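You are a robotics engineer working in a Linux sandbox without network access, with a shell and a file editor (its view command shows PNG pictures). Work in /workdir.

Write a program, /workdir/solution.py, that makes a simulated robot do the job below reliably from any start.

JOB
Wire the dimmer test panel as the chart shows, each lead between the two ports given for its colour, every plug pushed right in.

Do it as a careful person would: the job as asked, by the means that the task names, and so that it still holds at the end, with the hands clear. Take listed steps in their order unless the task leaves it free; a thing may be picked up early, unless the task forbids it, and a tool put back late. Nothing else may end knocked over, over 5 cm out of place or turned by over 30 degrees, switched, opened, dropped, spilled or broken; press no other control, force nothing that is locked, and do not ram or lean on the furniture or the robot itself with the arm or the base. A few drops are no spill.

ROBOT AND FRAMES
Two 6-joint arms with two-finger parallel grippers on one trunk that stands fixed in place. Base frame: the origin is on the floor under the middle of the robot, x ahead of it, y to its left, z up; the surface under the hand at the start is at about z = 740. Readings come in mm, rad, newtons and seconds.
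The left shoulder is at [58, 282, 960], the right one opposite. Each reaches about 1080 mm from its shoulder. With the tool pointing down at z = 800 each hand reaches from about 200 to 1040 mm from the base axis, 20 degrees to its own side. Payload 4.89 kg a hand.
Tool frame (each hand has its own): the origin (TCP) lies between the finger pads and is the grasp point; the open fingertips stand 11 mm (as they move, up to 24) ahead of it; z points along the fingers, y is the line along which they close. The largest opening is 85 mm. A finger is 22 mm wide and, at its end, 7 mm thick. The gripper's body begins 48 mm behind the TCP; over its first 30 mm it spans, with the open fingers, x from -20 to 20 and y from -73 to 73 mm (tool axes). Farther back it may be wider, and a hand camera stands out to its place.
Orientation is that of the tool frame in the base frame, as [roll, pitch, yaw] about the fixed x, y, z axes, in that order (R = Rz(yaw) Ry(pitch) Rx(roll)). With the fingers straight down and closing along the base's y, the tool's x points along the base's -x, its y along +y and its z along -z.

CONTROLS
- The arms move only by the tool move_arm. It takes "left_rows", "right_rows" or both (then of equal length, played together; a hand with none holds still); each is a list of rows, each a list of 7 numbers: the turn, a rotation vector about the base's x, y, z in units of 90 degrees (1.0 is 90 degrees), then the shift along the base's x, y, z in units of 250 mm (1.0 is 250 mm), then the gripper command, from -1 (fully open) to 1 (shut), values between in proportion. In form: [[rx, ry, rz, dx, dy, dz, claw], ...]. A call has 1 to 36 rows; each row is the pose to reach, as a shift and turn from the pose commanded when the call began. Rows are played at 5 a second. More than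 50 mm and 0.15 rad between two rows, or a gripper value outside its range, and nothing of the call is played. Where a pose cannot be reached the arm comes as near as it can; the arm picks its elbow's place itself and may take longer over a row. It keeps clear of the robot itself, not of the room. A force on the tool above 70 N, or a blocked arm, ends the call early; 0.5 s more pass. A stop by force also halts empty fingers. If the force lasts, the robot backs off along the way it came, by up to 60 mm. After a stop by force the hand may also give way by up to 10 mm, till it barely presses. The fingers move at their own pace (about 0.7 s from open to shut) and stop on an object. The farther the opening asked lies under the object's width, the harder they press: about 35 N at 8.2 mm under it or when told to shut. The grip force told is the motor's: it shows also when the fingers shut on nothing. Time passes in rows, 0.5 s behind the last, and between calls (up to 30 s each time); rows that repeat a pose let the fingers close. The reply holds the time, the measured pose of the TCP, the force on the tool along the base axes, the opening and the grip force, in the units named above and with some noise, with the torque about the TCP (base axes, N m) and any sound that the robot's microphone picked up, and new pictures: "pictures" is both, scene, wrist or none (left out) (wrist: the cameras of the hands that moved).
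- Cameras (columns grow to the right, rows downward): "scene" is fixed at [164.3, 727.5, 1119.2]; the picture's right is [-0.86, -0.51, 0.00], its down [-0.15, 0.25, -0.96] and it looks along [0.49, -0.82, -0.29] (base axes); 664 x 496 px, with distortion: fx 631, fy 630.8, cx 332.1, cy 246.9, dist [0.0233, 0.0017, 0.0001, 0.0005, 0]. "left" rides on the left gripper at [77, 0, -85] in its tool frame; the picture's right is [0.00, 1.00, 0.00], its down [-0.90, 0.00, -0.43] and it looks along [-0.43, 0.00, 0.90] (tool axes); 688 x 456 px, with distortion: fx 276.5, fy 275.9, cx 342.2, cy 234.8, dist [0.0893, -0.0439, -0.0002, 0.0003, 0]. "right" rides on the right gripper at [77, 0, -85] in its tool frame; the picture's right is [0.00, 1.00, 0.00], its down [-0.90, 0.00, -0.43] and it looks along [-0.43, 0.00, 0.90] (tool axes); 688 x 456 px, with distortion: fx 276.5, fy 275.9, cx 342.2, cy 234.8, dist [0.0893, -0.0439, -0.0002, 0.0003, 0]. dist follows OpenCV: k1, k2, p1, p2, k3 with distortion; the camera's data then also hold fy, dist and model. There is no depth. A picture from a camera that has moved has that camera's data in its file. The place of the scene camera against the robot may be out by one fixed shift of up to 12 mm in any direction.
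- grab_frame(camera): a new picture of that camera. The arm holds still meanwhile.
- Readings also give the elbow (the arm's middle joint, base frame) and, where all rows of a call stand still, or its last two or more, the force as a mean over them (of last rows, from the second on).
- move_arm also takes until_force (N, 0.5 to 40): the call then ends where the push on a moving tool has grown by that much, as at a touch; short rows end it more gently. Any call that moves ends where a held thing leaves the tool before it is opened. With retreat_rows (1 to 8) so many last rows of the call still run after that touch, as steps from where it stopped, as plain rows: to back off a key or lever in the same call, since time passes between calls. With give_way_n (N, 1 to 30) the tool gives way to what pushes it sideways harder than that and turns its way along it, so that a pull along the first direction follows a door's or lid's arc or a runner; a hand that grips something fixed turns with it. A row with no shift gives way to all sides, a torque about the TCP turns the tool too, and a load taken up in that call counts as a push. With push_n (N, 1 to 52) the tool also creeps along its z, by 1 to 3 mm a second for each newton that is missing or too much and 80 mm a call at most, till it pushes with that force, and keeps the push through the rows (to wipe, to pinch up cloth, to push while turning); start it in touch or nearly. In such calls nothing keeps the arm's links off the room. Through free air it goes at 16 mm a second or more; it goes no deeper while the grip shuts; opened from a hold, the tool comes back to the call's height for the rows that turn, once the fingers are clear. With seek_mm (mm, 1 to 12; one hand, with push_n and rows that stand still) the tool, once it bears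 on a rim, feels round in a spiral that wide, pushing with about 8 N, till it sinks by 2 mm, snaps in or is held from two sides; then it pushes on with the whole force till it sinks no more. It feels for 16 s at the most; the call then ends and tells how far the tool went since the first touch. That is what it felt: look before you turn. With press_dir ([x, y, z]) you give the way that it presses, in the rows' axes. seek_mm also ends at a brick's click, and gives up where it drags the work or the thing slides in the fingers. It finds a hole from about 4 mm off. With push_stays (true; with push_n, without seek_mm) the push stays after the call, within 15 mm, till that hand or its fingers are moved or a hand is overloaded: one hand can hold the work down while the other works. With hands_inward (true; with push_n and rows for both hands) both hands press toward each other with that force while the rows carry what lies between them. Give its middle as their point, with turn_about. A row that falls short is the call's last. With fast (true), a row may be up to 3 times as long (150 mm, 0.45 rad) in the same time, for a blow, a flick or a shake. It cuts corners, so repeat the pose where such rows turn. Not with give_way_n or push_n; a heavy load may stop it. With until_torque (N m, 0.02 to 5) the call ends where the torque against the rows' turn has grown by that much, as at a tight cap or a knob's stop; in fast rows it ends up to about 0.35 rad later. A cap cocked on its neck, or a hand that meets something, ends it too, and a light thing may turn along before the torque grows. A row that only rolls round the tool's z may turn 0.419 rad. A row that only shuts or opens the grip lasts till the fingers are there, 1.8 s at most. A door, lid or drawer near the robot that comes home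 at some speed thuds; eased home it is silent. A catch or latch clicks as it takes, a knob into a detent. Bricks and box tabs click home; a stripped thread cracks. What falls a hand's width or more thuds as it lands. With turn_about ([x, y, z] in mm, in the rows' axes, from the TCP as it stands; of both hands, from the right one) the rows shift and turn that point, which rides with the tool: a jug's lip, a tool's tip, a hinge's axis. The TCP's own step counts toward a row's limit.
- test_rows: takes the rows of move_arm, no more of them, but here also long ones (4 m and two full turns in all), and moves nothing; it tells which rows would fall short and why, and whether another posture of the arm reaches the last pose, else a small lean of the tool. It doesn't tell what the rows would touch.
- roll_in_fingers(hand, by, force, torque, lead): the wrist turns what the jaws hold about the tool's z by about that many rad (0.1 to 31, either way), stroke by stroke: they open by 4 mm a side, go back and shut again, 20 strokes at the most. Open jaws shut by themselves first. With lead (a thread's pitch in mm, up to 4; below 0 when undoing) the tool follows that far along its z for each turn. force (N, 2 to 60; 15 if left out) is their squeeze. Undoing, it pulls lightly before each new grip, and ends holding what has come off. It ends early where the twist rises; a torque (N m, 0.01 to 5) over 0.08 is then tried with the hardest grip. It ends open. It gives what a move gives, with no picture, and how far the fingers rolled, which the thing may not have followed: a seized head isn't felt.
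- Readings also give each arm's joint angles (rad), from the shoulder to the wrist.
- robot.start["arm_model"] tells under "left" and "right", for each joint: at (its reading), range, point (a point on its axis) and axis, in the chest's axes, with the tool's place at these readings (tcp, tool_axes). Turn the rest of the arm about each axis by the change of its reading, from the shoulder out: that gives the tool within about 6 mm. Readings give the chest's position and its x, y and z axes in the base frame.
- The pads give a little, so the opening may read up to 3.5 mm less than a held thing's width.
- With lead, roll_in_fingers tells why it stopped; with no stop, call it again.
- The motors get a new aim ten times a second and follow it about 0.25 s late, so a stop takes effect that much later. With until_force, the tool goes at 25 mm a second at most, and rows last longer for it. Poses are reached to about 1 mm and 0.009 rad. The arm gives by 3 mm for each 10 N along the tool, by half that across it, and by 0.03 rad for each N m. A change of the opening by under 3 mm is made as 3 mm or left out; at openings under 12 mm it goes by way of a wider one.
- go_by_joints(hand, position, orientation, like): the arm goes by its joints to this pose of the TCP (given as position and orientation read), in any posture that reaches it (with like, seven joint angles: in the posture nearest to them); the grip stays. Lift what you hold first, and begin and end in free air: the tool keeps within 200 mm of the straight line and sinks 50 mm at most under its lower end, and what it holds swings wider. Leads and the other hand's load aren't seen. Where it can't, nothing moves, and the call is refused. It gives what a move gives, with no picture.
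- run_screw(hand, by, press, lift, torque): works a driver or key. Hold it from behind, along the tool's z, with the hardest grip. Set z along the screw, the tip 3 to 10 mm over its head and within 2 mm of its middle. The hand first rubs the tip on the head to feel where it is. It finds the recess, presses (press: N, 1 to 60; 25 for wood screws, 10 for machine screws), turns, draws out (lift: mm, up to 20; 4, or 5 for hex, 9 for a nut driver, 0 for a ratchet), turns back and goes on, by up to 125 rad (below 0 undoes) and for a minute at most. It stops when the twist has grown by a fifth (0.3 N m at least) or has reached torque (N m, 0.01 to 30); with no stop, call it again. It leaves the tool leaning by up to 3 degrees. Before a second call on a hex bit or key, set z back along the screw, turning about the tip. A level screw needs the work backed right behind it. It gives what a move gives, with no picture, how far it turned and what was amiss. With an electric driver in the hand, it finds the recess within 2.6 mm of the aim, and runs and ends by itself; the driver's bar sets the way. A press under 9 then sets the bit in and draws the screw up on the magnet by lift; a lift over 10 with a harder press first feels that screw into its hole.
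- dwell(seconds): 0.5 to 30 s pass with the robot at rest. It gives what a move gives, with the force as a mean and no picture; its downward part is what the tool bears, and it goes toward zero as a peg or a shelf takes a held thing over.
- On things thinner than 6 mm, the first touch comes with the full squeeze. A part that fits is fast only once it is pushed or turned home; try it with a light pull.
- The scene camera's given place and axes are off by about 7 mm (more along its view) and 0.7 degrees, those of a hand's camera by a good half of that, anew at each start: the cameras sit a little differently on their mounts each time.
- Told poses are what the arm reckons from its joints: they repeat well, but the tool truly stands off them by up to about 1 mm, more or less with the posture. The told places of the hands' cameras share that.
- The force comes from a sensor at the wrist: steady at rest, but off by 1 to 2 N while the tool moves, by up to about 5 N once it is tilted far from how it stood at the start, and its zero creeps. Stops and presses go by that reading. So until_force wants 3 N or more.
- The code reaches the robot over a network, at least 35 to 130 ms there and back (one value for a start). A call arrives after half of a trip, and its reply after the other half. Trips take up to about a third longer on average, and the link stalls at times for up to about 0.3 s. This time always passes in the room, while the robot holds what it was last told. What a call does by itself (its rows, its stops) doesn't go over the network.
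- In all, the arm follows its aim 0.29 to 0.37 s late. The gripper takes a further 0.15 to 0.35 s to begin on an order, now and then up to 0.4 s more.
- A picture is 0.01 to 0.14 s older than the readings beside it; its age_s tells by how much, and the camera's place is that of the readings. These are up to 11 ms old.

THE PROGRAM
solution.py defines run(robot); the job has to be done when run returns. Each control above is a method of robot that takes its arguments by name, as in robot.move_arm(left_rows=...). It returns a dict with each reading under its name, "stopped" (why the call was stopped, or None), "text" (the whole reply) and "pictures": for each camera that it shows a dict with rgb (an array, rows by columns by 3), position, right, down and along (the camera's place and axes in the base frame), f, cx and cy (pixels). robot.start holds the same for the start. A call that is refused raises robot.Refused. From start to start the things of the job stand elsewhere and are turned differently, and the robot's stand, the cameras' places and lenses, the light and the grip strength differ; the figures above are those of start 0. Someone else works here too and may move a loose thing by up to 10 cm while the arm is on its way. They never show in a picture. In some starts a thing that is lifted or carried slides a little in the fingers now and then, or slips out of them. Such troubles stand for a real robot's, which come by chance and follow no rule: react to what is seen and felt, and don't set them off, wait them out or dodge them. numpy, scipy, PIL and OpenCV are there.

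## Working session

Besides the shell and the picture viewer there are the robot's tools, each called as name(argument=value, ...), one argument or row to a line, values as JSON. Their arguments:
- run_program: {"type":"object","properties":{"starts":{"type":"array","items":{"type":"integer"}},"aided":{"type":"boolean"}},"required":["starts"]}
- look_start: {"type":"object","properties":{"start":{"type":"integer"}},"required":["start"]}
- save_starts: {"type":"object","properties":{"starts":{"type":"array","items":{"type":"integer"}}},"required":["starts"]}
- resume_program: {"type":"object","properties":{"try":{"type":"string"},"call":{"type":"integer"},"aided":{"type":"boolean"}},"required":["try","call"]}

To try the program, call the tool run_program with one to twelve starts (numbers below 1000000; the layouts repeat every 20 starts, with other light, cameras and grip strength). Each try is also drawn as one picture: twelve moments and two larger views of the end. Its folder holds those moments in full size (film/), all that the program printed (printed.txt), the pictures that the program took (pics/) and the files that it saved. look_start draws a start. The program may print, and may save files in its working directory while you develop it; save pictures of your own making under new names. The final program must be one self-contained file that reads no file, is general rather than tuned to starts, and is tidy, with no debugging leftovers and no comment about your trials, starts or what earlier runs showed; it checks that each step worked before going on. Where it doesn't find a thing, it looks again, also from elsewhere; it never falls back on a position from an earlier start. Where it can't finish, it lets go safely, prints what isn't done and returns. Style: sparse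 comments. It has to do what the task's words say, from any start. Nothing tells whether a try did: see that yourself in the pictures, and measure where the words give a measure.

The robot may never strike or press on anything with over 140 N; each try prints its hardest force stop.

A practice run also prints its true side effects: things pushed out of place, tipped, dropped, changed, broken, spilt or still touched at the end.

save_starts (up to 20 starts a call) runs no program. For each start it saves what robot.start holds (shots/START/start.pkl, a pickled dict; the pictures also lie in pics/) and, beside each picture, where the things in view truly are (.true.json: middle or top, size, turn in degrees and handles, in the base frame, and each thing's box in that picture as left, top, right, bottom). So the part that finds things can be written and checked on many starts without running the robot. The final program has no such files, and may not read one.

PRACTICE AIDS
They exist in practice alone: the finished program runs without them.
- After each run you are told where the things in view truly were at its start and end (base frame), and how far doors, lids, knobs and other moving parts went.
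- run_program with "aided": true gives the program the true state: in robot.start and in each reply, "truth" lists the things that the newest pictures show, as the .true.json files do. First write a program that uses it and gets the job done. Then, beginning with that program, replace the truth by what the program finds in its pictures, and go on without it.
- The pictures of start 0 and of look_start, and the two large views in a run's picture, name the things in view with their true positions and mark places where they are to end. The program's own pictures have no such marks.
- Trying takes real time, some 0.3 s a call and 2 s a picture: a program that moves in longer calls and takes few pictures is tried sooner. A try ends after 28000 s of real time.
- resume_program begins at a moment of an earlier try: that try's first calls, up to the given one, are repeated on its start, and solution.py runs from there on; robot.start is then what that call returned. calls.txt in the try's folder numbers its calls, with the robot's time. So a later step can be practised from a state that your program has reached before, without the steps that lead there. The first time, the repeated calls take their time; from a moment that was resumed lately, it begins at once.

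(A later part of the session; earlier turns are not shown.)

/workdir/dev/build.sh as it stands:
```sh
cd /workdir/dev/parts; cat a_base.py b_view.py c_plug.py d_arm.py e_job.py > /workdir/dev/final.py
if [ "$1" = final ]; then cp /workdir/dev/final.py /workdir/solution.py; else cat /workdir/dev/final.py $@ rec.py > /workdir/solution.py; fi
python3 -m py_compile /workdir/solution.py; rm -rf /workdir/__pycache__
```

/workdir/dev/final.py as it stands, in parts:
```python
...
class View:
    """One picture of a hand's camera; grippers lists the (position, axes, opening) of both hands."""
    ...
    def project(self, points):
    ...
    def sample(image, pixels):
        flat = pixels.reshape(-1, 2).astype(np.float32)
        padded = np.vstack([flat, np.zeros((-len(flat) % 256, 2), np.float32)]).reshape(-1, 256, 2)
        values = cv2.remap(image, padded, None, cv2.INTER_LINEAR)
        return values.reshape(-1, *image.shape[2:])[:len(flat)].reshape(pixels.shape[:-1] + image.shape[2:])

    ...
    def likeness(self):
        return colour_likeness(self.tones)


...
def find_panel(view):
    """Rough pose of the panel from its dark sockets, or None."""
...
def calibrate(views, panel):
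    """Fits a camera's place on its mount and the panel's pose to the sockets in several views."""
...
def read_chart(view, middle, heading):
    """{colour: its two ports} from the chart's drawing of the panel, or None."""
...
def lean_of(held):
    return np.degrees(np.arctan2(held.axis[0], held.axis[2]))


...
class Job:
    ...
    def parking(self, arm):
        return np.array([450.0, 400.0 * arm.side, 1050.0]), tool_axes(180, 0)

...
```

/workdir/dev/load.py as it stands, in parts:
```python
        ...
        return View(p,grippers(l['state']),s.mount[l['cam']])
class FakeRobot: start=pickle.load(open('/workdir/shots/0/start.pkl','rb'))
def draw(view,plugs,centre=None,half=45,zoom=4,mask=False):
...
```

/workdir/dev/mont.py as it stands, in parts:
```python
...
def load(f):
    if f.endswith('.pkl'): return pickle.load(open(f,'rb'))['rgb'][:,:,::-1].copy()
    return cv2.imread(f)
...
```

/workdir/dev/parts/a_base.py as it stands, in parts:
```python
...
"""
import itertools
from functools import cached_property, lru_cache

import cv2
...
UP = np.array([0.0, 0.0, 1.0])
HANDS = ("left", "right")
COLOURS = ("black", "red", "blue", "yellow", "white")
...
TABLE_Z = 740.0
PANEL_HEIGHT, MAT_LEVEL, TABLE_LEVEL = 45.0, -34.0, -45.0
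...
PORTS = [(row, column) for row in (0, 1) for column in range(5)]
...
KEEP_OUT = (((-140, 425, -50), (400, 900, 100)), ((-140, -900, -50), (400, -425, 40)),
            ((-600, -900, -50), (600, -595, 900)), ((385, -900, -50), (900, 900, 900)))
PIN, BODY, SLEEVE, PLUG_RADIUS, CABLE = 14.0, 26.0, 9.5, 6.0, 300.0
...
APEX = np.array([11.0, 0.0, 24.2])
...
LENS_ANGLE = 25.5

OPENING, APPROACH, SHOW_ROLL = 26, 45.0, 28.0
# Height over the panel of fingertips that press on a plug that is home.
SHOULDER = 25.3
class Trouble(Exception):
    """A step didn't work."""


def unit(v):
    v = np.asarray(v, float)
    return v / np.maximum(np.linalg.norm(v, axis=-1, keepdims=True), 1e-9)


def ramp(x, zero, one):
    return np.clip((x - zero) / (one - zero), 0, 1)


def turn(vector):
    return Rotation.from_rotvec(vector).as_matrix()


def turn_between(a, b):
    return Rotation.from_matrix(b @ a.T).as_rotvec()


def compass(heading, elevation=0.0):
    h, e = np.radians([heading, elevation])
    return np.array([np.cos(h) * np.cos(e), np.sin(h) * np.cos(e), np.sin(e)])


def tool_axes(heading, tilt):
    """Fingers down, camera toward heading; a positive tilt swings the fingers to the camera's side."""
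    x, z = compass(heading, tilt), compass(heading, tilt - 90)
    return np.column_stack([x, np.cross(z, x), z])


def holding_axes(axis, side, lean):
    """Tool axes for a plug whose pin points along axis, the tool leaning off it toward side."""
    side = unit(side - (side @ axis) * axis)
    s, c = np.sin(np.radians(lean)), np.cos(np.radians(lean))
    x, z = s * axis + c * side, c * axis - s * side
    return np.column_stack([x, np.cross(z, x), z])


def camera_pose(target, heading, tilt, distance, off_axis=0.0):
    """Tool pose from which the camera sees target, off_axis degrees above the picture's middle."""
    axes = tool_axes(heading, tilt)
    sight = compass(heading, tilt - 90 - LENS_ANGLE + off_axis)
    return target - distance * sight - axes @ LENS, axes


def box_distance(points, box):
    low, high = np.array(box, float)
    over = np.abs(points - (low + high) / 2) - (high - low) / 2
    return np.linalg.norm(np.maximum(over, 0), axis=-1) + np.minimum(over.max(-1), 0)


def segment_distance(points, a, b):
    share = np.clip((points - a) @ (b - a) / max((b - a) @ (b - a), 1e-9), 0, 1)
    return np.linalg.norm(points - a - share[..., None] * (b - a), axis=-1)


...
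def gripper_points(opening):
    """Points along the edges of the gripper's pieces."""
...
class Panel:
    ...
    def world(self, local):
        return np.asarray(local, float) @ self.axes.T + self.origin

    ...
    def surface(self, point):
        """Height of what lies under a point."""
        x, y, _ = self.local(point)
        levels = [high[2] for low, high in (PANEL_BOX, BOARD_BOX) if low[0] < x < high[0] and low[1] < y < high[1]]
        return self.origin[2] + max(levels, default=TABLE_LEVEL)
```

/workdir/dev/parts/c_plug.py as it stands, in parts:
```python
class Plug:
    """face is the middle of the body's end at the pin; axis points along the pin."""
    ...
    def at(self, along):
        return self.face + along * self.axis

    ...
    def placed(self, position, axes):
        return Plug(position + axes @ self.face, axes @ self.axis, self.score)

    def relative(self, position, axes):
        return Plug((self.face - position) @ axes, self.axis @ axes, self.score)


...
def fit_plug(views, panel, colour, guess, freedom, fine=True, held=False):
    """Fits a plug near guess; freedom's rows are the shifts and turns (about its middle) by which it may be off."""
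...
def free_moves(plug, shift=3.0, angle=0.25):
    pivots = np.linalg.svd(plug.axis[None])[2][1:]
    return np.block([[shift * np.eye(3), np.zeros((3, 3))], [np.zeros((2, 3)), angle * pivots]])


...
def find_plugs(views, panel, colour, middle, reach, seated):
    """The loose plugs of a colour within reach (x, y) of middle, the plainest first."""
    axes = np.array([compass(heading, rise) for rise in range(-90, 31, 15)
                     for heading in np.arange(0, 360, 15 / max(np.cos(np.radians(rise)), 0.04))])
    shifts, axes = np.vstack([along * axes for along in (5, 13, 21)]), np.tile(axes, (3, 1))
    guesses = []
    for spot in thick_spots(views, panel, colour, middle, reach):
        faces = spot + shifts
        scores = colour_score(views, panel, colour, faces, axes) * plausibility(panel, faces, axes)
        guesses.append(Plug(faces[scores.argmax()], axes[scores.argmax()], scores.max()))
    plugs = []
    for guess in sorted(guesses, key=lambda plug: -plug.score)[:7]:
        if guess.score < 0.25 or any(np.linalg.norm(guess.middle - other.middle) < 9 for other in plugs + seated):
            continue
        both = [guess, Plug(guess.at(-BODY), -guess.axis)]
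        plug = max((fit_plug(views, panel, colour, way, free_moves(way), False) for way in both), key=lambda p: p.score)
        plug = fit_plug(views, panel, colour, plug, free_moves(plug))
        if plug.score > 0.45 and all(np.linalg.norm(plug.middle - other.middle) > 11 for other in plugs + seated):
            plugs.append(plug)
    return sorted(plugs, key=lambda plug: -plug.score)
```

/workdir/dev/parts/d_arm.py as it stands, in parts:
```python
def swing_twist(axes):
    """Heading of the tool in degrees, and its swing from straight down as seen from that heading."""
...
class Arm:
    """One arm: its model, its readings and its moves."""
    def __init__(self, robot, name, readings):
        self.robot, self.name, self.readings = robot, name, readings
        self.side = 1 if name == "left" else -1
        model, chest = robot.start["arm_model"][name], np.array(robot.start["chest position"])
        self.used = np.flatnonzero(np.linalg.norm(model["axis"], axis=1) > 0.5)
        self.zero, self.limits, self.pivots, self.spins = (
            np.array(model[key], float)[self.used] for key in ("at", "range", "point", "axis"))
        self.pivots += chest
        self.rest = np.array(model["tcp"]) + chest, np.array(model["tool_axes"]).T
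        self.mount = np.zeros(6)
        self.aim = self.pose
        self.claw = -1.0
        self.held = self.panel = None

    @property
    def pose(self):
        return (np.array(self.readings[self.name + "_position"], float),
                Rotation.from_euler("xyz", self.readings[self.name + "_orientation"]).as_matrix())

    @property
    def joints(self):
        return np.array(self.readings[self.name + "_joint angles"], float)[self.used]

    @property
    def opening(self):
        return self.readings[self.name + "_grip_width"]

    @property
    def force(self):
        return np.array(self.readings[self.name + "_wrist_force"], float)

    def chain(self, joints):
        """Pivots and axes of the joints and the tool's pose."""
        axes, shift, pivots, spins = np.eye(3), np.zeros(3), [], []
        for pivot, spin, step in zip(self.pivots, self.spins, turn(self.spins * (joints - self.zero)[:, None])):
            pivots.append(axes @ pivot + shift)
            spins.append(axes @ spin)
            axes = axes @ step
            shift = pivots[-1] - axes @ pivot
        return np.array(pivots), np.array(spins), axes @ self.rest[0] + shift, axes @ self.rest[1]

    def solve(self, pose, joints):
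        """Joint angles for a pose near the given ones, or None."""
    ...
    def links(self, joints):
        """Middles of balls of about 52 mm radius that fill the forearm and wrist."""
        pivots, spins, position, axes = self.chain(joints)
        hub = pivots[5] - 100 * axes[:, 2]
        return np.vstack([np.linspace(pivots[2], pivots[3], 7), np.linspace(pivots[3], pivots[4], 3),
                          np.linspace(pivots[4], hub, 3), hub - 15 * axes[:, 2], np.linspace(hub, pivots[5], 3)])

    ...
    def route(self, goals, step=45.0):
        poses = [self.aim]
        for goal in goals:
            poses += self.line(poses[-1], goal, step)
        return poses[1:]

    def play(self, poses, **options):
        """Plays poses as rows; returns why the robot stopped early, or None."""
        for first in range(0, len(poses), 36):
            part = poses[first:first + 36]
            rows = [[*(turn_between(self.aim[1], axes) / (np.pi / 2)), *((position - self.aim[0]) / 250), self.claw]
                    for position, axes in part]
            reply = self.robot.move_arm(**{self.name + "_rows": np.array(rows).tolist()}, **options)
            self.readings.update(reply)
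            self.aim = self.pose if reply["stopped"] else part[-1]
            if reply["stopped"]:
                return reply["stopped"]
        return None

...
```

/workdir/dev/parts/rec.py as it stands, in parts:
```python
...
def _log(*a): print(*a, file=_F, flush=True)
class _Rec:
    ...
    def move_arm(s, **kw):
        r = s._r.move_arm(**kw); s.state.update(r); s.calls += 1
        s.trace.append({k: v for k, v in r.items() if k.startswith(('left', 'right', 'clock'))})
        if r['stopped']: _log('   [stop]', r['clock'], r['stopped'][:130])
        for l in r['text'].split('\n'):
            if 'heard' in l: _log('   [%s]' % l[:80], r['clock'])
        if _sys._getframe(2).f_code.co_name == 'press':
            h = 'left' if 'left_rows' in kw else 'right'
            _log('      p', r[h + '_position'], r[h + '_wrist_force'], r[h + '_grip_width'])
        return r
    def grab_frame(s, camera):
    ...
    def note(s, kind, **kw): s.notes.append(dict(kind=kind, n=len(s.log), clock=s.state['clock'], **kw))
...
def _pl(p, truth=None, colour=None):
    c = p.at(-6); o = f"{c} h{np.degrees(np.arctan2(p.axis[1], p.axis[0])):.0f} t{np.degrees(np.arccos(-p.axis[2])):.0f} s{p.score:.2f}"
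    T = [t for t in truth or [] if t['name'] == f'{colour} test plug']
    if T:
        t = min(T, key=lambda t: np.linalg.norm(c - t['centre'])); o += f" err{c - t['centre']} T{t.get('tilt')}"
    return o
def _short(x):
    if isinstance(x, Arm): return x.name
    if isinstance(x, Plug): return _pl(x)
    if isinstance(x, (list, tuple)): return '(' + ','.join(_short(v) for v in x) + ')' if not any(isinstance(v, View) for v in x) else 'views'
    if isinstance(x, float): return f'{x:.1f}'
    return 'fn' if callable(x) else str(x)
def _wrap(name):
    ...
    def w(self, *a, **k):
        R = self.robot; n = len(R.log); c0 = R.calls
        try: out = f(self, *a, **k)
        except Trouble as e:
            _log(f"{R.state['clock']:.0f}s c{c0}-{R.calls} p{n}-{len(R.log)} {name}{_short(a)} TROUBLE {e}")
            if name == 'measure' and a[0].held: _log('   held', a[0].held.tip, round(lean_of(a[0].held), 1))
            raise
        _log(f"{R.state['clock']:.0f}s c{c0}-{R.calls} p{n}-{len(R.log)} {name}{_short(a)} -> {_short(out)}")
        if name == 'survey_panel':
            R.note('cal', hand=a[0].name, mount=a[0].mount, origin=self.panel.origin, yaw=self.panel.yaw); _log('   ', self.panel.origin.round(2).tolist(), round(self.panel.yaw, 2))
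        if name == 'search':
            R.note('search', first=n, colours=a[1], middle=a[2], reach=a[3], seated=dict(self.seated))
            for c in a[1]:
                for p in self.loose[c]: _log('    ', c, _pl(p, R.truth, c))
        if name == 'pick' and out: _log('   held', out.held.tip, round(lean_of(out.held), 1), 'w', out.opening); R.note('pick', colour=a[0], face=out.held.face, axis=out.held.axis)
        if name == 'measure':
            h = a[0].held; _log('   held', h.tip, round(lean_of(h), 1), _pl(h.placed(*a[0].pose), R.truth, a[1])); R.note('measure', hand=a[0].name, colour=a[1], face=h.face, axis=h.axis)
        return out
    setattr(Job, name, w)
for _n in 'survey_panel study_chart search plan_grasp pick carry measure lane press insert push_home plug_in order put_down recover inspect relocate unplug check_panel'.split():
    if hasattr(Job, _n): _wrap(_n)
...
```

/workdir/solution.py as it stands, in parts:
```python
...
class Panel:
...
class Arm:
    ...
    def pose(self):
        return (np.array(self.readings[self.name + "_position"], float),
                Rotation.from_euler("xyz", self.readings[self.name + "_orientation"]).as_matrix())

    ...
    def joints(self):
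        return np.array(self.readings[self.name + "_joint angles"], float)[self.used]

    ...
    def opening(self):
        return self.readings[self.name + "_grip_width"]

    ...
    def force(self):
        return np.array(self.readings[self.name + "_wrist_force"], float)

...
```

View /workdir/pics/z.png

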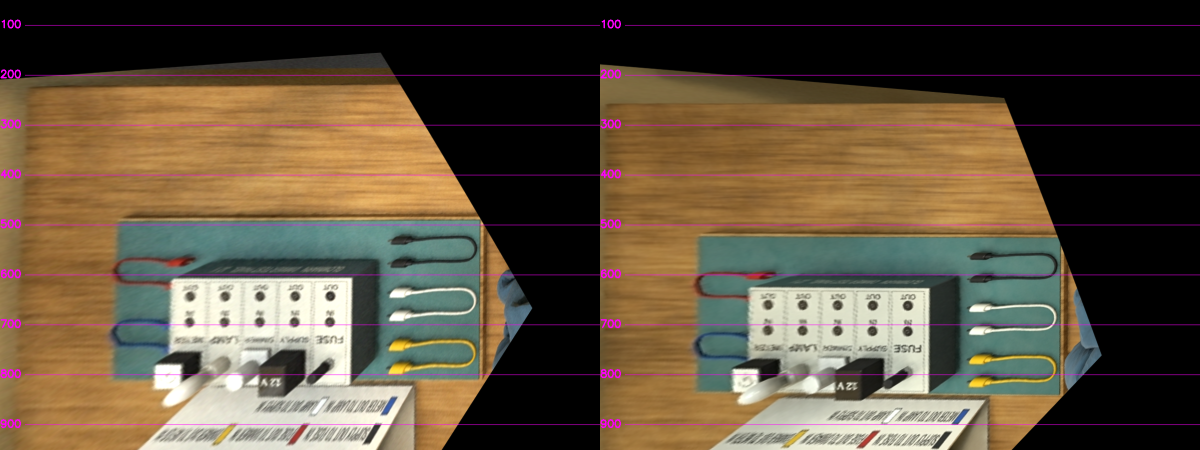

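```bash
cd /workdir/dev; cat > parts/e_job.py <<'E'
def cable_points(a, b):
    """Rough course of the cable between two plugs."""
    t = np.linspace(0, 1, 30)[:, None]
    ends = a.at(-BODY - SLEEVE), b.at(-BODY - SLEEVE)
    for reach in range(20, 260, 10):
        points = ((1 - t) ** 2 * ((1 + 2 * t) * ends[0] - 3 * t * reach * a.axis)
                  + t ** 2 * ((3 - 2 * t) * ends[1] - 3 * (1 - t) * reach * b.axis))
        if np.linalg.norm(np.diff(points, axis=0), axis=1).sum() > CABLE - 2 * SLEEVE:
            break
    return points


def raised(pose, height):
    return np.array([*pose[0][:2], max(pose[0][2], height)]), pose[1]


def backed(pose, distance):
    return pose[0] - distance * pose[1][:, 2], pose[1]


def posed(point, place, axes):
    """The tool pose that puts a point of the tool frame at place."""
    return place - axes @ point, axes


class Bench:
    """What is known of the things on the table, and how the hands move and look among them."""

    def __init__(self, robot):
        self.robot, self.readings = robot, dict(robot.start)
        self.arms = [Arm(robot, hand, self.readings) for hand in HANDS]
        self.panel = None
        self.seated = {}
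        self.loose = {colour: [] for colour in COLOURS}

    def other(self, arm):
        return self.arms[arm is self.arms[0]]

    def nearer_arm(self, point):
        return self.arms[int(point[1] < 0)]

    def standing(self, colour=None):
        return [Plug(self.panel.socket(port), -UP) for port, held in self.seated.items() if colour in (None, held)]

    def room(self, points):
        """Distance to everything hard."""
        if self.panel is None:
            return points[..., 2] - TABLE_Z - 180
        local = self.panel.local(points)
        plugs = [segment_distance(points, plug.face, plug.at(-38)) - PLUG_RADIUS for plug in self.standing()]
        return np.min([self.panel.room(points), *(box_distance(local, box) for box in KEEP_OUT), *plugs], 0)

    def cables(self, but=None):
        leads = [(self.standing(colour) + self.loose[colour])[:2] for colour in COLOURS if colour != but]
        return cKDTree(np.vstack([np.zeros((1, 3))] + [cable_points(*ends) for ends in leads if len(ends) == 2]))

    def margins(self, pose, opening, cables):
        """The gripper's distance to hard things and to cables."""
        points = gripper_points(round(opening)) @ pose[1].T + pose[0]
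        return self.room(points).min(), cables.query(points, distance_upper_bound=60)[0].min()

    def reaches(self, arm, poses):
        joints = arm.joints
        for pose in poses:
            joints = arm.solve(pose, joints)
            if joints is None or self.room(arm.links(joints)).min() < LINK_RADIUS:
                return False
        return True

    def way_to(self, arm, goal):
        """Waypoints that take the empty hand to goal over whatever is in the way, or None."""
        cables = self.cables()
        ends = [self.margins(pose, arm.opening, cables) for pose in (arm.aim, goal)]
        wanted = np.min([*ends, (25, 35)], axis=0) - 1.5
        ways = [[goal]] + [[raised(arm.aim, z), raised(goal, z), goal] for z in range(860, 1080, 50)]
        ways.append([raised(arm.aim, 1000), arm.parking, raised(goal, 1000), goal])
        brushing = None
        for way in ways:
            poses = arm.route(way)
            hard, soft = np.min([self.margins(pose, arm.opening, cables) for pose in poses], axis=0) >= wanted
            if hard and self.reaches(arm, poses):
                if soft:
                    return way
                brushing = way
        return brushing

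    def travel(self, arm, goal):
        way = self.way_to(arm, goal)
        if way is None:
            raise Trouble(f"the {arm.name} arm has no free way")
        arm.move(*way)

    def park(self, arm):
        if np.linalg.norm(arm.aim[0] - arm.parking[0]) > 5:
            self.travel(arm, arm.parking)
        arm.grip(85)

    def look(self, arm):
        picture = self.robot.grab_frame(camera=arm.name)["pictures"][arm.name]
        return View(picture, [(*each.pose, each.opening) for each in self.arms], arm.mount)

    def look_around(self, arm, target, distance):
        """Slanting views of target from three sides, from as near as is safe."""
        self.park(self.other(arm))
        if self.margins(arm.aim, 85, self.cables())[1] < 25:
            arm.move(raised(backed(arm.aim, 40), 960))
        arm.grip(85)
        cables, views = self.cables(), []
        for heading in 180 + arm.side * np.array([-75, 0, 75]):
            for farther, tilt in ((0, -12), (40, -12), (40, 0), (90, -10), (90, 5), (150, 0), (200, 10)):
                pose = camera_pose(target, self.panel.yaw + heading, tilt, distance + farther, -3)
                if min(self.margins(pose, 85, cables)) > 25 and (way := self.way_to(arm, pose)):
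                    arm.move(*way)
                    views.append(self.look(arm))
                    break
        if len(views) < 2:
            raise Trouble("there is no place to look from")
        return views

    def survey_panel(self, arm):
        """Finds the panel, and calibrates the arm's camera on its sockets."""
        self.park(self.other(arm))
        for x, y in ((580, 0), (580, 120), (580, -120), (480, 0), (680, 0), (560, 260), (560, -260)):
            self.travel(arm, (np.array([x, y, 1030.0]), tool_axes(180, 5)))
            if panel := find_panel(self.look(arm)):
                self.panel = panel
                break
        if self.panel is None:
            raise Trouble("the panel isn't to be seen")
        views, farther = [], 160 * bool(self.seated)
        for y, swerve, tilt, distance in ((0, 0, 5, 250), (60, 65, 10, 180), (0, 70, -15, 220),
                                          (0, 0, -20, 200), (0, -70, -15, 220), (-60, -65, 10, 180)):
            middle = self.panel.world([0, y, 0])
            self.travel(arm, camera_pose(middle, self.panel.yaw + 180 + swerve, tilt, distance + farther, 8))
            views.append(self.look(arm))
        arm.mount, arm.panel = calibrate(views, self.panel)
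        self.panel = arm.panel

    def study_chart(self, arm):
        """The wiring, once two views agree on it."""
        readings = []
        for y, tilt, distance in ((0, -35, 300), (40, -30, 330), (-40, -40, 320), (110, -35, 340), (-110, -35, 340)):
            middle = self.panel.world([265, y, 60])
            self.travel(arm, camera_pose(middle, self.panel.yaw + 180, tilt, distance, 3))
            if wiring := read_chart(self.look(arm), middle, self.panel.yaw):
                if wiring in readings:
                    return wiring
                readings.append(wiring)
        if len(readings) != 1:
            raise Trouble("the chart can't be read")
        return readings[0]

    def spot(self, views, colour, middle, reach):
        found = find_plugs(views, self.panel, colour, middle, reach, self.standing())
        return found[:2 - len(self.standing(colour))]

    def survey_leads(self, arm):
        middle = self.panel.world([25, 250 * arm.side, MAT_LEVEL])
        views = self.look_around(arm, middle, 290)
        for colour in COLOURS:
            found = self.loose[colour] + self.spot(views, colour, middle, (190, 130))
            self.loose[colour] = sorted(found, key=lambda plug: -plug.score)[:2]

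    def locate(self, colour):
        """Finds the loose plugs of a colour afresh; returns the near views that show them."""
        expected = [plug.middle for plug in self.loose[colour]] or [self.panel.origin]
        places = [self.panel.world([x, y, MAT_LEVEL]) for x, y in SEARCH_PLACES]
        places.sort(key=lambda place: np.linalg.norm(place - expected[0]))
        for place in [min(expected, key=lambda point: point[0])] + places:
            for _ in range(3):
                views = self.look_around(self.nearer_arm(place), place, 215)
                found = self.spot(views, colour, place, (140, 140))
                if not found:
                    break
                self.loose[colour] = found
                nearest = min((plug.middle for plug in found), key=lambda point: np.linalg.norm(point - place))
                if np.linalg.norm(nearest - place) < 85:
                    return views
                place = nearest
        raise Awkward(f"the {colour} plug isn't to be found")

    def inspect(self):
        """Strikes from the record each plug that isn't seen standing in its socket; returns their ports."""
        arm, views = self.arms[0], []
        self.park(self.other(arm))
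        arm.grip(85)
        for y, swerve, tilt in ((110, -25, -25), (40, 20, -20), (-40, -20, -20), (-110, 25, -25)):
            self.travel(arm, camera_pose(self.panel.world([0, y, 10]), self.panel.yaw + 180 + swerve, tilt, 290))
            views.append(self.look(arm))
        gone = [port for port, colour in self.seated.items() if not stands(views, colour, arm.panel.socket(port))]
        for port in gone:
            self.loose[self.seated.pop(port)].append(Plug(self.panel.socket(port) + 6 * UP, compass(180)))
        return gone


class Job(Bench):
    def __init__(self, robot):
        super().__init__(robot)
        self.wiring = {}
        self.home = set()

    def rested(self, plug):
        """A plug that lies nearly flat, laid exactly on what is under it."""
        level = {self.panel.surface(plug.at(along)) for along in (PIN, -BODY - SLEEVE)}
        if len(level) == 1 and abs(plug.axis[2]) < 0.12 and plug.middle[2] < min(level) + PLUG_RADIUS + 3:
            return Plug([*plug.face[:2], min(level) + PLUG_RADIUS], plug.axis * (1, 1, 0), plug.score)
        return plug

    @staticmethod
    def grasp_pose(plug, roll, lean, offset):
        """The fingertips end just behind the plug's face, so that it can go right in while it is held."""
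        side = turn(np.radians(roll) * plug.axis) @ unit(UP - plug.axis[2] * plug.axis + 1e-6)
        return posed(APEX, plug.at(-3.2) + offset * side, holding_axes(plug.axis, side, lean))

    def plan_grasp(self, arm, colour, plug):
        """(roll, lean, offset, opening) of the best grasp that is clear and in reach, or None."""
        cables, options = self.cables(but=colour), []
        neighbours = [other for plugs in self.loose.values() for other in plugs
                      if np.linalg.norm(other.middle - plug.middle) > 10]
        for roll, lean, opening in itertools.product(range(-180, 180, 15), (50, 42, 56), (26, 19)):
            for offset in (7.5, 8.5, 9.5, 10.5, 12):
                pose = self.grasp_pose(plug, roll, lean, offset)
                points = np.vstack([gripper_points(width) for width in (12, opening)])
                gaps = self.room(points @ pose[1].T + pose[0]) - 4 * ramp(points[:, 2], 15, -20)
                if not -5 < gaps.min() < 0.7:
                    break
            hard, soft = self.margins(backed(pose, APPROACH), opening, cables)
            if gaps.min() < 0.7 or hard < 5:
                continue
            points = points @ pose[1].T + pose[0]
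            beside = min([segment_distance(points, other.tip, other.at(-35)).min() for other in neighbours], default=99)
            heading, swing = swing_twist(pose[1])
            cost = (abs(lean - 50) / 4 + offset / 3 + (26 - opening) / 4 + 2 * np.linalg.norm(swing)
                    + abs(heading % 360 - 180) / 90 + 5 * ramp(beside, 9, 4)
                    + 3 * ramp(min(soft, self.margins(pose, opening, cables)[1]), 20, 0))
            options.append((cost, (roll, lean, offset, opening)))
        for _, grasp in sorted(options)[:30]:
            pose = self.grasp_pose(plug, *grasp[:3])
            above = backed(pose, APPROACH)
            if self.reaches(arm, arm.route([raised(above, 900), above, pose])):
                return grasp
        return None

    def pick(self, colour):
        """Takes a loose plug of this colour; returns the arm that holds it."""
        views = self.locate(colour)
        for seen in sorted(self.loose[colour], key=lambda plug: plug.middle[0] - 200 * plug.score):
            plug, arm = self.rested(seen), self.nearer_arm(seen.middle)
            if grasp := self.plan_grasp(arm, colour, plug):
                break
        else:
            raise Awkward(f"the {colour} plug can't be taken as it lies")
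        self.park(self.other(arm))
        arm.grip(grasp[3])
        self.travel(arm, backed(self.grasp_pose(plug, *grasp[:3]), APPROACH))
        view = self.look(arm)
        if fit_plug([view], self.panel, colour, plug, free_moves(plug, 0.7, 0.04), fine=False).score < 0.45:
            raise Trouble(f"the {colour} plug has moved")
        plug = self.rested(fit_plug(views + [view, view], self.panel, colour, plug, free_moves(plug, 1.5, 0.1)))
        position, axes = pose = self.grasp_pose(plug, *grasp[:3])
        pose = position + UP * np.clip(0.7 - self.margins(pose, 12, self.cables())[0], 0, 3), axes
        arm.move(backed(pose, 30), pose, step=12)
        arm.take(plug)
        self.loose[colour].remove(seen)
        return arm

    def lane(self, port):
        """The heading from which the hand has the most room at a port."""
        socket, cables, options = self.panel.socket(port), self.cables(), []
        seated, self.seated = self.seated, {key: colour for key, colour in self.seated.items() if key != port}
        for swerve in range(-60, 61, 10):
            heading = self.panel.yaw + 180 + swerve
            poses = [posed(APEX, socket + ahead * compass(heading) + height * UP, tool_axes(heading, -50))
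                     for ahead, height in ((9, 9), (0, 26), (30, 28), (60, 28))]
            hard, soft = np.min([self.margins(pose, 22, cables) for pose in poses], axis=0)
            options.append((abs(swerve) / 30 + 20 * ramp(hard, 7, -6) + ramp(soft, 15, 0), heading))
        self.seated = seated
        return min(options)[1]

    def unplug(self, port):
        """Draws a plug out again, so that its lead can be laid anew; returns the arm that holds it."""
        arm, heading = self.nearer_arm(self.panel.socket(port)), self.lane(port)
        plug = Plug(arm.panel.socket(port), -UP)
        pose = posed(APEX, plug.at(-3.5) + 7.5 * compass(heading), tool_axes(heading, -50))
        self.park(self.other(arm))
        arm.grip(24)
        self.travel(arm, backed(pose, 90))
        self.home.discard(port)
        arm.move(backed(pose, 25), step=12)
        arm.move(pose, step=5)
        arm.take(plug)
        arm.move((pose[0] + 30 * UP, pose[1]), step=3)
        del self.seated[port]
        return arm

    def showing_axes(self, arm):
        """Axes that show the held plug's flank to the other hand, which looks down a little from the side."""
        heading = self.panel.yaw + 180 - SHOW_SWERVE * arm.side
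        return turn(np.radians(SHOW_ROLL) * arm.side * compass(heading)) @ tool_axes(heading, -arm.lean)

    def carry(self, arm, colour, station):
        """Brings the held plug to the station, by a way that leaves the lead's other end clear of the panel."""
        x, y, _ = self.panel.local(arm.held.placed(*arm.aim).tip)
        goal, side = self.panel.local(station)[1], arm.side
        if self.standing(colour):
            way = [(x, y, 45), (np.clip(x, -170, -115), y, 45)]
        elif side * y > 180 and x > -130:
            way = [(x, side * 250, 85), (-270, side * 250, 85), (-250, goal + 30 * side, 70)]
        else:
            way = [(x - 30, y, 290), (-200, goal + 230 * side, 290), (-260, goal + 30 * side, 70)]
        level, showing = tool_axes(swing_twist(arm.aim[1])[0], 0), self.showing_axes(arm)
        goals = [posed(arm.held.tip, self.panel.world(place), level) for place in way]
        goals.append(posed(arm.held.tip, station + self.panel.axes @ (-30, 0, 35), showing))
        arm.move((arm.aim[0] + 25 * UP, arm.aim[1]), *goals, posed(arm.held.tip, station, showing), step=24)

    def trail(self, arm, colour, port):
        """Reckons where the lead's other end lies once this one is in its port."""
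        socket = self.panel.socket(port)
        away = compass(self.panel.yaw + 180 - 62 * arm.side)
        place = socket + 170 * away + (MAT_LEVEL + 10) * UP
        self.loose[colour] = [] if len(self.standing(colour)) == 2 else [Plug(place, away - 0.5 * UP)]

    def measure(self, arm, colour):
        """Finds how the plug sits in the fingers, with the other hand's camera."""
        watcher, guess = self.other(arm), arm.held.placed(*arm.pose)
        heading = self.panel.yaw + 180 + (90 - SHOW_SWERVE) * arm.side
        pose = camera_pose(guess.face, heading, SHOW_ROLL + LENS_ANGLE - 90, 225)
        away = pose[0] + 90 * compass(heading, 50), pose[1]
        self.travel(watcher, away)
        watcher.move(pose)
        view = self.look(watcher)
        watcher.move(away, watcher.parking)
        position, axes = arm.pose
        freedom = np.array([[*2.5 * axes[:, 0], 0, 0, 0], [*2.5 * axes[:, 2], 0, 0, 0], [0, 0, 0, *0.15 * axes[:, 1]]])
        starts = [turn(angle * axes[:, 1]) @ guess.axis for angle in (0, -0.35, 0.35)]
        plug = max((fit_plug([view], self.panel, colour, Plug(guess.at(-18) + 18 * axis, axis), freedom, held=True)
                    for axis in starts), key=lambda fit: fit.score)
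        if plug.score < 0.4:
            raise Trouble(f"the {colour} plug isn't to be seen in the fingers")
        arm.hold(plug.relative(watcher.panel.origin, watcher.panel.axes).placed(arm.panel.origin, arm.panel.axes))
        if not 30 < arm.lean < 63 or (arm.held.tip - APEX) @ arm.held.axis < 11:
            raise Trouble(f"the {colour} plug has slid in the fingers")

    def press(self, arm, point, floor, limit, rest):
        """Goes down till a point of the tool is at floor or the push reaches limit; returns height and push."""
        for _ in range(25):
            height = (arm.pose[0] + arm.pose[1] @ point - arm.panel.origin)[2]
            push = arm.force[2] - rest
            if height < floor or push > limit:
                return height, push
            step = np.clip(min(0.42 * (limit - push) + 0.6, 1.6 * (height - floor) + 0.6), 1, 6)
            arm.nudge(-step * UP)
        raise Trouble("the push meets nothing firm")

    def insert(self, arm, port, heading, offsets):
        """Pushes the held plug into a port; returns whether it went home, or None if it only met the rim."""
        tip, socket, ahead = arm.held.tip, arm.panel.socket(port), compass(heading)
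        axes, across = tool_axes(heading, -arm.lean), compass(heading + 90)
        clear = socket + 14 * UP
        before = posed(tip, clear + 85 * ahead + 10 * UP, axes)
        arm.move(before, step=20)
        arm.move(posed(tip, clear, axes), step=12)
        for x, y in offsets:
            over = posed(tip, socket + x * ahead + y * across + 2.5 * UP, axes)
            arm.move(over, step=4, settle=3)
            arm.aim_at(over)
            rest, arm.sounds = arm.force[2], ""
            if self.press(arm, tip, -3.2, 10, rest)[0] < -2.2:
                floor = max((axes @ (tip - APEX))[2] + 0.5, -PIN - 2)
                height, push = self.press(arm, tip, floor, 21, rest)
                return "snap" in arm.sounds and push > 21 and abs(height + PIN) < 1.3
            arm.move(over, step=3)
        arm.move(posed(tip, clear, axes), before, step=15)
        return None

    def push_home(self, arm, port, heading):
        """Presses on the plug's shoulder; the height of the fingertips tells whether it is home."""
        socket, axes = arm.panel.socket(port), tool_axes(heading, -45)
        arm.move(posed(APEX, socket + 42 * UP, axes), step=8)
        arm.grip(7)
        arm.move(posed(APEX, socket + 39 * UP, axes), step=3, settle=3)
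        rest = arm.force[2]
        for limit in (26, 36, 48):
            height, _ = self.press(arm, APEX, SHOULDER - 3, limit, rest)
            if height < SHOULDER + 0.7:
                break
        arm.move(posed(APEX, socket + 38 * UP, axes), step=5)
        arm.grip(22)
        return abs(height - SHOULDER) < 1.6

    def withdraw(self, arm, heading):
        position, axes = backed(arm.aim, 30)
        arm.move((position, axes), (position + 55 * compass(heading, 20), axes), step=15)

    def plug_in(self, arm, colour, port):
        heading = self.lane(port)
        y = self.panel.local(self.panel.socket(port) + 85 * compass(heading))[1]
        for anchor in self.standing(colour):
            y = np.clip(y, *self.panel.local(anchor.face)[1] + np.array([-190, 190]))
        station = self.panel.world([-108, y, 0])
        self.carry(arm, colour, station)
        for offsets in ([(0, 0)], [(0, 0), (2, 0), (-2, 0)], [(0, 0), (0, 2), (0, -2), (3.5, 0), (-3.5, 0)]):
            self.measure(arm, colour)
            home = self.insert(arm, port, heading, offsets)
            if home is not None:
                break
            arm.move(posed(arm.held.tip, station, self.showing_axes(arm)), step=20)
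        else:
            raise Astray(f"the {colour} plug doesn't find its socket")
        arm.release(22)
        self.seated[port] = colour
        self.trail(arm, colour, port)
        if home or self.push_home(arm, port, heading):
            self.home.add(port)
        self.withdraw(arm, heading)

    def press_again(self, port):
        arm, heading = self.nearer_arm(self.panel.socket(port)), self.lane(port)
        self.park(self.other(arm))
        arm.grip(22)
        self.travel(arm, posed(APEX, arm.panel.socket(port) + 42 * UP + 80 * compass(heading, 15), tool_axes(heading, -45)))
        if self.push_home(arm, port, heading):
            self.home.add(port)
        self.withdraw(arm, heading)

    def let_go(self, arm, colour):
        """Lays a plug that is still held on the table before the panel, and takes the hand up."""
        arm.aim = arm.pose
        held, arm.held = arm.held, None
        if held:
            x, y, z = self.panel.local(held.placed(*arm.aim).tip)
            if arm.opening > 9.5:
                level = tool_axes(self.panel.yaw + 180, 0)
                y = np.mean([y] + [self.panel.local(plug.face)[1] for plug in self.standing(colour)])
                with suppress(Trouble):
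                    arm.move((arm.aim[0] + max(30 - z, 0) * UP, arm.aim[1]), step=6)
                    arm.move(posed(held.tip, self.panel.world([-150, y, 30]), arm.aim[1]), step=15)
                    arm.move(*(posed(held.tip, self.panel.world([-200, y, z]), level) for z in (30, TABLE_LEVEL + 9)), step=15)
                x = -185
            self.loose[colour].insert(0, Plug(self.panel.world([x, y, MAT_LEVEL]), compass(180, -20)))
        if arm.opening < 22:
            arm.grip(26)
        if self.margins(arm.aim, arm.opening, self.cables())[0] < 120:
            arm.move(backed(arm.aim, 45), step=10)
            arm.move(raised(arm.aim, 900), step=25)

    def recover(self, colour):
        for arm in sorted(self.arms, key=lambda arm: bool(arm.held)):
            with suppress(Trouble):
                self.let_go(arm, colour)
            with suppress(Trouble):
                self.park(arm)

    def advance(self, colour, port):
        """One go at getting a plug of this colour home in a port."""
        if port in self.seated and port not in self.inspect():
            return self.press_again(port)
        try:
            arm = self.pick(colour)
        except Awkward:
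            port = next((port for port, held in self.seated.items() if held == colour), None)
            if port is None:
                raise
            arm = self.unplug(port)
        self.plug_in(arm, colour, port)

    def wire(self, colour):
        for _ in range(10):
            ports = [port for port in self.wiring[colour] if port not in self.home]
            if not ports:
                return
            try:
                self.advance(colour, ports[0])
            except Trouble as trouble:
                print(f"Trying again: {trouble}.")
                self.recover(colour)
                if isinstance(trouble, Astray):
                    with suppress(Trouble):
                        for arm in self.arms:
                            self.survey_panel(arm)

    def order(self):
        """The leads in the order that keeps a back socket's lane free and drags the fewest over others."""
        def crowding(colours):
            filled, cost = set(), 0
            for row, column in (port for colour in colours for port in self.wiring[colour]):
                cost += (row == 1 and (0, column) in filled) * (10 if column in (0, 4) else 30)
                filled.add((row, column))
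            places = [self.panel.local(plug.middle) for colour in colours for plug in self.loose[colour][:1]]
            return cost + sum(a[1] * b[1] > 0 and b[0] < a[0] for a, b in itertools.combinations(places, 2))
        return min(itertools.permutations(self.wiring), key=crowding)

    def retry(self, step, arm):
        for _ in range(2):
            with suppress(Trouble):
                return step(arm)
        return step(arm)

    def work(self):
        for arm in self.arms:
            self.retry(self.survey_panel, arm)
            self.wiring = self.wiring or self.retry(self.study_chart, arm)
            with suppress(Trouble):
                self.survey_leads(arm)
        order = self.order()
        for _ in range(3):
            for colour in order:
                self.wire(colour)
            self.home -= set(self.inspect())
            if len(self.home) == len(PORTS):
                break


def run(robot):
    job = Job(robot)
    try:
        job.work()
    except Trouble as trouble:
        print(f"Giving up: {trouble}.")
    job.recover(None)
    undone = [colour for colour in COLOURS if not job.home >= set(job.wiring.get(colour, PORTS))]
    print(f"Not wired: {', '.join(undone)}." if undone else "All leads are wired as the chart shows.")
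E
python3 - <<'E'
s=open('/workdir/dev/parts/a_base.py').read()
s=s.replace("OPENING, APPROACH, SHOW_ROLL = 26, 45.0, 28.0","LINK_RADIUS, APPROACH, SHOW_ROLL, SHOW_SWERVE = 54.0, 45.0, 28.0, 8.0\nSEARCH_PLACES = ((-140, 0), (-120, 220), (-120, -220), (60, 260), (60, -260), (10, 80), (10, -80), (-270, 120), (-270, -120))")
s=s.replace("import itertools\n","import itertools\nfrom contextlib import suppress\n")
s=s.replace('''    """A step didn't work."""
''','''    """A step didn't work."""


class Awkward(Trouble):
    """A loose plug can't be found or taken."""


class Astray(Trouble):
    """The panel doesn't seem to be where it was."""
''')
open('/workdir/dev/parts/a_base.py','w').write(s)
s=open('/workdir/dev/parts/c_plug.py').read()
s=s.replace("if plug.score > 0.45 and","if plug.score > 0.72 and")
s=s.rstrip()+'''


def stands(views, colour, socket):
    """Whether a plug of this colour hides both the socket's dark disc and the panel behind it."""
    heights = np.array([(2, 3.5, 5), (14, 19, 24)])
    shares = [view.sample(view.likeness[colour] * view.clear, view.project(socket + heights[..., None] * UP)).mean(1).min()
              for view in views]
    return np.sum(np.array(shares) > 0.55) >= 2


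'''
open('/workdir/dev/parts/c_plug.py','w').write(s)
s=open('/workdir/dev/parts/d_arm.py').read()
i=s.index("    def play(self")
s=s[:i]+'''    def play(self, poses):
        """Plays poses as rows; returns why the robot stopped early, or None."""
        for first in range(0, len(poses), 36):
            part = poses[first:first + 36]
            rows = [[*turn_between(self.aim[1], axes) / (np.pi / 2), *(position - self.aim[0]) / 250, self.claw]
                    for position, axes in part]
            try:
                reply = self.robot.move_arm(**{self.name + "_rows": np.array(rows).tolist()})
            except self.robot.Refused as refusal:
                return str(refusal)
            self.readings.update(reply)
            self.sounds += "".join(line for line in reply["text"].splitlines() if "heard" in line)
            self.aim = self.pose if reply["stopped"] else part[-1]
            if reply["stopped"]:
                return reply["stopped"]
        return None

    def check(self, stopped):
        if self.held and self.opening < 9.5:
            raise Trouble(f"the plug has slipped out of the {self.name} hand")
        if stopped and "left the tool" not in stopped:
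            raise Trouble(f"the {self.name} arm stopped: {stopped}")

    def move(self, *goals, step=45.0, settle=2):
        """Goes through the goals and checks that it got there."""
        poses = self.route(goals, step)
        stopped = self.play(poses + poses[-1:] * settle)
        self.check(stopped)
        if stopped:
            nearest = np.argmin([np.linalg.norm(position - self.aim[0]) for position, _ in poses])
            poses = self.route(poses[nearest:nearest + 1], step) + poses[nearest + 1:]
            self.check(self.play(poses + poses[-1:] * settle))
        position, axes = self.pose
        if np.linalg.norm(position - poses[-1][0]) > 6 or np.linalg.norm(turn_between(axes, poses[-1][1])) > 0.06:
            self.aim = self.pose
            raise Trouble(f"the {self.name} arm fell short")

    def nudge(self, shift):
        position, axes = self.aim
        self.check(self.play([(position + share * shift, axes) for share in (0.5, 1, 1, 1)]))

    def aim_at(self, pose):
        """Takes out what the arm's reading is off a pose that it has been sent to."""
        miss = pose[0] - self.pose[0]
        if np.linalg.norm(miss) > 0.4:
            self.nudge(miss)

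    def grip(self, opening):
        self.claw = float(np.clip(1 - 2 * opening / 85, -1, 1))
        for _ in range(3):
            if abs(self.opening - opening) < 2.5:
                break
            self.play([self.aim] * 2)
            if opening < self.opening and self.readings[self.name + "_grasp_force"] > 15:
                break

    def take(self, plug):
        self.grip(0)
        if not 9.5 < self.opening < 14:
            raise Trouble(f"the {self.name} hand missed the plug")
        self.hold(plug)

    def hold(self, plug):
        """Notes where a plug is in the tool; the flat pads keep it in their plane."""
        held = plug.relative(*self.pose)
        self.held = Plug(held.face * (1, 0, 1), held.axis * (1, 0, 1), held.score)

    def release(self, opening):
        self.held = None
        self.grip(opening)


'''
s=s.replace("        self.held = self.panel = None\n",'''        self.held = self.panel = None
        self.sounds = ""
        self.parking = np.array([450.0, 400.0 * self.side, 1050.0]), tool_axes(180, 0)
''')
s=s.replace('''    def chain(self, joints):''','''    @property
    def lean(self):
        """Angle between the tool and the held plug, in degrees."""
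        return np.degrees(np.arctan2(self.held.axis[0], self.held.axis[2]))

    def chain(self, joints):''')
open('/workdir/dev/parts/d_arm.py','w').write(s)
s=open('/workdir/dev/parts/rec.py').read()
s=s.replace("if _sys._getframe(2).f_code.co_name == 'press':","if _sys._getframe(3).f_code.co_name == 'press':")
s=s.replace("round(lean_of(a[0].held), 1)","round(a[0].lean, 1)").replace("round(lean_of(out.held), 1)","round(out.lean, 1)").replace("round(lean_of(h), 1)","round(a[0].lean, 1)")
s=s.replace('''        if name == 'search':
            R.note('search', first=n, colours=a[1], middle=a[2], reach=a[3], seated=dict(self.seated))
            for c in a[1]:
                for p in self.loose[c]: _log('    ', c, _pl(p, R.truth, c))
''','''        if name == 'spot':
            R.note('spot', count=len(a[0]), colour=a[1], middle=a[2], reach=a[3], seated=dict(self.seated))
            for p in out: _log('    ', a[1], _pl(p, R.truth, a[1]))
            if not out and a[3][0] < 150: _log('     truth', [(t['centre'], t.get('tilt')) for t in R.truth or [] if t['name'] == a[1] + ' test plug'])
        if name == 'inspect': R.note('inspect', seated=dict(self.seated), gone=out)
''')
s=s.replace("study_chart search plan_grasp","study_chart spot plan_grasp").replace("put_down recover inspect relocate unplug check_panel","let_go recover inspect unplug press_again advance")
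s=s.replace('''        _log(f"{R.state['clock']:.0f}s c{c0}-{R.calls} p{n}-{len(R.log)} {name}{_short(a)} -> {_short(out)}")''','''        if name not in ('spot', 'advance') or name == 'spot' and a[3][0] < 150: _log(f"{R.state['clock']:.0f}s c{c0}-{R.calls} p{n}-{len(R.log)} {name}{_short(a)} -> {_short(out) if name != 'spot' else len(out)}")''')
open('/workdir/dev/parts/rec.py','w').write(s)
E
sh build.sh; python3 -m pyflakes final.py 2>/dev/null | head; wc -l final.py
```

```text
1260 final.py
```

```bash
cd /workdir/dev; cat > mock.py <<'E'
import sys,pickle,os
os.chdir('/tmp')
exec(open('/workdir/solution.py').read())
seed=int(sys.argv[1]); P=float(sys.argv[2]); rng=np.random.default_rng(seed)
PAN=Panel((598,3,785),0) if seed%2==0 else Panel((648,-47,785),0)
class Mock:
    class Refused(Exception): pass
    def __init__(s):
        s.start=pickle.load(open('/workdir/shots/0/start.pkl','rb')); s.st={k:v for k,v in s.start.items() if k.startswith(('left','right','clock'))}
        s.arm={h:Arm(s,h,s.st) for h in HANDS}; s.aim={h:s.arm[h].pose for h in HANDS}
    def grab_frame(s,camera): return dict(pictures={camera:s.start['pictures'][camera]})
    def move_arm(s,**kw):
        (k,rows),=kw.items(); h=k[:-5]; a=s.arm[h]; p0,R0=s.aim[h]; prev=(p0,R0); j=a.joints; assert len(rows)<=36; text=''; stop=None
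        for r in rows:
            pose=(p0+np.array(r[3:6])*250,turn(np.array(r[:3])*np.pi/2)@R0)
            assert np.linalg.norm(pose[0]-prev[0])<=50 and np.linalg.norm(turn_between(prev[1],pose[1]))<=.15,(np.linalg.norm(pose[0]-prev[0]),np.linalg.norm(turn_between(prev[1],pose[1])))
            jj=a.solve(pose,j)
            if jj is None: _log('!!! NO IK',h,pose[0],swing_twist(pose[1]))
            else:
                j=jj
                if JOB.panel:
                    m=JOB.margins(pose,a.opening,JOB.cables())[0]; l=JOB.room(a.links(j)).min()
                    if (m<-1 and not sys._getframe(3).f_code.co_name in('push_home',) and not sys._getframe(4).f_code.co_name in('press','push_home')) or l<50: _log('!!! CLOSE',h,pose[0],round(m),round(l),[sys._getframe(i).f_code.co_name for i in (3,4,5)])
            prev=pose
        s.aim[h]=pose; p=pose[0].copy(); f=0; me=JOB.arms[HANDS.index(h)]
        w=(1-r[6])*42.5
        if w<1: w=12.2 if rng.random()>P/2 else 0
        if me.held and s.st[h+'_grip_width']<14 and r[6]==1: w=12.2 if rng.random()>P/25 and s.st[h+'_grip_width']>1 else 0
        if sys._getframe(4).f_code.co_name=='press':
            if me.held:
                z=(p+pose[1]@me.held.tip)[2]-785; floor=-14 if RIM[0]==0 else 0
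                if z<-12 and floor<0 and rng.random()>P: text='heard: snap'
            else: z=(p+pose[1]@APEX)[2]-785; floor=25.3 if RIM[1]==0 else 10
            if z<floor: f=(floor-z)/.43; p[2]+=floor-z
        else: RIM[:]=rng.random(2)<[P*2,P]
        s.st.update({h+'_position':p.round(1).tolist(),h+'_orientation':Rotation.from_matrix(pose[1]).as_euler('xyz').tolist(),h+'_joint angles':np.insert(j,2,0).tolist(),h+'_grip_width':w,h+'_grasp_force':35*(w<13),h+'_wrist_force':[0,0,f],'clock':s.st['clock']+len(rows)*.2+.6})
        return dict(s.st,stopped=stop,text=text)
RIM=[0,0]
find_panel=lambda v:PAN
calibrate=lambda v,p:(np.zeros(6),PAN)
read_chart=lambda *a:{'black': [(0, 1), (1, 0)], 'red': [(0, 0), (1, 2)], 'blue': [(0, 4), (1, 3)], 'yellow': [(0, 2), (1, 4)], 'white': [(0, 3), (1, 1)]}
H={'black':(-96,-52,205),'white':(4,48,205),'yellow':(104,148,205),'red':(-56,-12,-205),'blue':(64,108,-205)}
def find_plugs(views,panel,colour,middle,reach,seated):
    if JOB.standing(colour) or (colour in TOUCHED):
        if rng.random()<P: return []
        c=PAN.local(JOB.loose[colour][0].middle if JOB.loose[colour] else middle)[:2]+rng.normal(0,15,2); el=rng.uniform(0,70); ax=compass(np.degrees(np.arctan2(c[1]*.5,c[0]))+rng.normal(0,30),-el)
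        w=PAN.world([*c,0]); w[2]=PAN.surface(w)+max(6*np.cos(np.radians(el)),14*np.sin(np.radians(el))+1); return [Plug(w,ax,1)]
    a,b,y=H[colour]
    if reach[0]<150: TOUCHED.add(colour)
    return [p for p in [Plug(PAN.world([x,y,-28]),[0,-np.sign(y),0],1) for x in (a,b)] if (np.abs(p.middle-middle)[:2]<reach).all()]
TOUCHED=set()
fit_plug=lambda views,panel,colour,g,*a,**k:Plug(g.face,g.axis,1 if rng.random()>P/3 else 0) if not k.get('held') else Plug(*(lambda a:(a.held.placed(*a.pose).face,a.held.placed(*a.pose).axis))([a for a in JOB.arms if a.held][0]),1 if rng.random()>P*2 else 0)
stands=lambda *a:rng.random()>P/8
_init=Job.__init__
def init(s,r):
    global JOB; JOB=s; _init(s,r)
Job.__init__=init
run(Mock())
E
time python3 mock.py 0 0; grep -c . /tmp/log.txt; grep -E '!!!|TROUBLE|Error|real|File' /tmp/log.txt | cut -c1-170 | head -30; grep -E 'plan_grasp|lane|plug_in' /tmp/log.txt | cut -c1-140 | tail -n 16
```

```text
All leads are wired as the chart shows.
266
!!! CLOSE right [ 554.  -125.   802.6] -6 144 ['grip', 'release', 'plug_in']
!!! CLOSE right [ 554.  -125.   802.6] -6 144 ['grip', 'release', 'plug_in']
!!! CLOSE right [602.  -61.  802.6] -6 120 ['grip', 'release', 'plug_in']
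!!! CLOSE right [602.  -61.  802.6] -6 120 ['grip', 'release', 'plug_in']
!!! CLOSE left [554.  -61.  802.6] -6 144 ['grip', 'release', 'plug_in']
!!! CLOSE left [554.  -61.  802.6] -6 144 ['grip', 'release', 'plug_in']
!!! CLOSE left [601.   67.  802.6] -6 121 ['grip', 'release', 'plug_in']
!!! CLOSE left [601.   67.  802.6] -6 121 ['grip', 'release', 'plug_in']
!!! CLOSE left [554.   67.  802.6] -6 144 ['grip', 'release', 'plug_in']
!!! CLOSE left [554.   67.  802.6] -6 144 ['grip', 'release', 'plug_in']
!!! CLOSE left [602.1 131.  802.6] -6 120 ['grip', 'release', 'plug_in']
!!! CLOSE left [602.1 131.  802.6] -6 120 ['grip', 'release', 'plug_in']
!!! CLOSE right [554.  131.  802.6] -6 144 ['grip', 'release', 'plug_in']
!!! CLOSE right [554.  131.  802.6] -6 144 ['grip', 'release', 'plug_in']
!!! CLOSE right [599.6   3.  801.3] -6 114 ['grip', 'release', 'plug_in']
!!! CLOSE right [599.6   3.  801.3] -6 114 ['grip', 'release', 'plug_in']
!!! CLOSE left [554.    3.  802.6] -6 144 ['grip', 'release', 'plug_in']
!!! CLOSE left [554.    3.  802.6] -6 144 ['grip', 'release', 'plug_in']
!!! CLOSE left [ 611.5 -141.4  802.7] -6 127 ['grip', 'release', 'plug_in']
!!! CLOSE left [ 611.5 -141.4  802.7] -6 127 ['grip', 'release', 'plug_in']
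real time 21 cpu 21
458s c230-247 p56-57 plug_in(right,red,(0,0)) -> None
469s c254-254 p60-60 plan_grasp(right,red,[512.1 -32.4 758.6] h-158 t72 s1.00) -> (15,56,7.5,26)
477s c259-259 p61-61 lane((1,2)) -> 180.0
!!! CLOSE right [599.6   3.  801.3] -6 114 ['grip', 'release', 'plug_in']
!!! CLOSE right [599.6   3.  801.3] -6 114 ['grip', 'release', 'plug_in']
511s c259-275 p61-62 plug_in(right,red,(1,2)) -> None
524s c283-283 p65-65 plan_grasp(left,yellow,[702. 214. 757.] h-90 t90 s1.00) -> (0,50,9.5,26)
531s c288-288 p66-66 lane((0,2)) -> 180.0
!!! CLOSE left [554.    3.  802.6] -6 144 ['grip', 'release', 'plug_in']
!!! CLOSE left [554.    3.  802.6] -6 144 ['grip', 'release', 'plug_in']
572s c288-305 p66-67 plug_in(left,yellow,(0,2)) -> None
583s c312-312 p70-70 plan_grasp(left,yellow,[495.1 134.1 770.5] h164 t23 s1.00) -> (-15,50,7.5,26)
590s c317-317 p71-71 lane((1,4)) -> 240.0
!!! CLOSE left [ 611.5 -141.4  802.7] -6 127 ['grip', 'release', 'plug_in']
!!! CLOSE left [ 611.5 -141.4  802.7] -6 127 ['grip', 'release', 'plug_in']
626s c317-333 p71-72 plug_in(left,yellow,(1,4)) -> None
real	0m21.351s
user	0m21.172s
sys	0m0.197s
```

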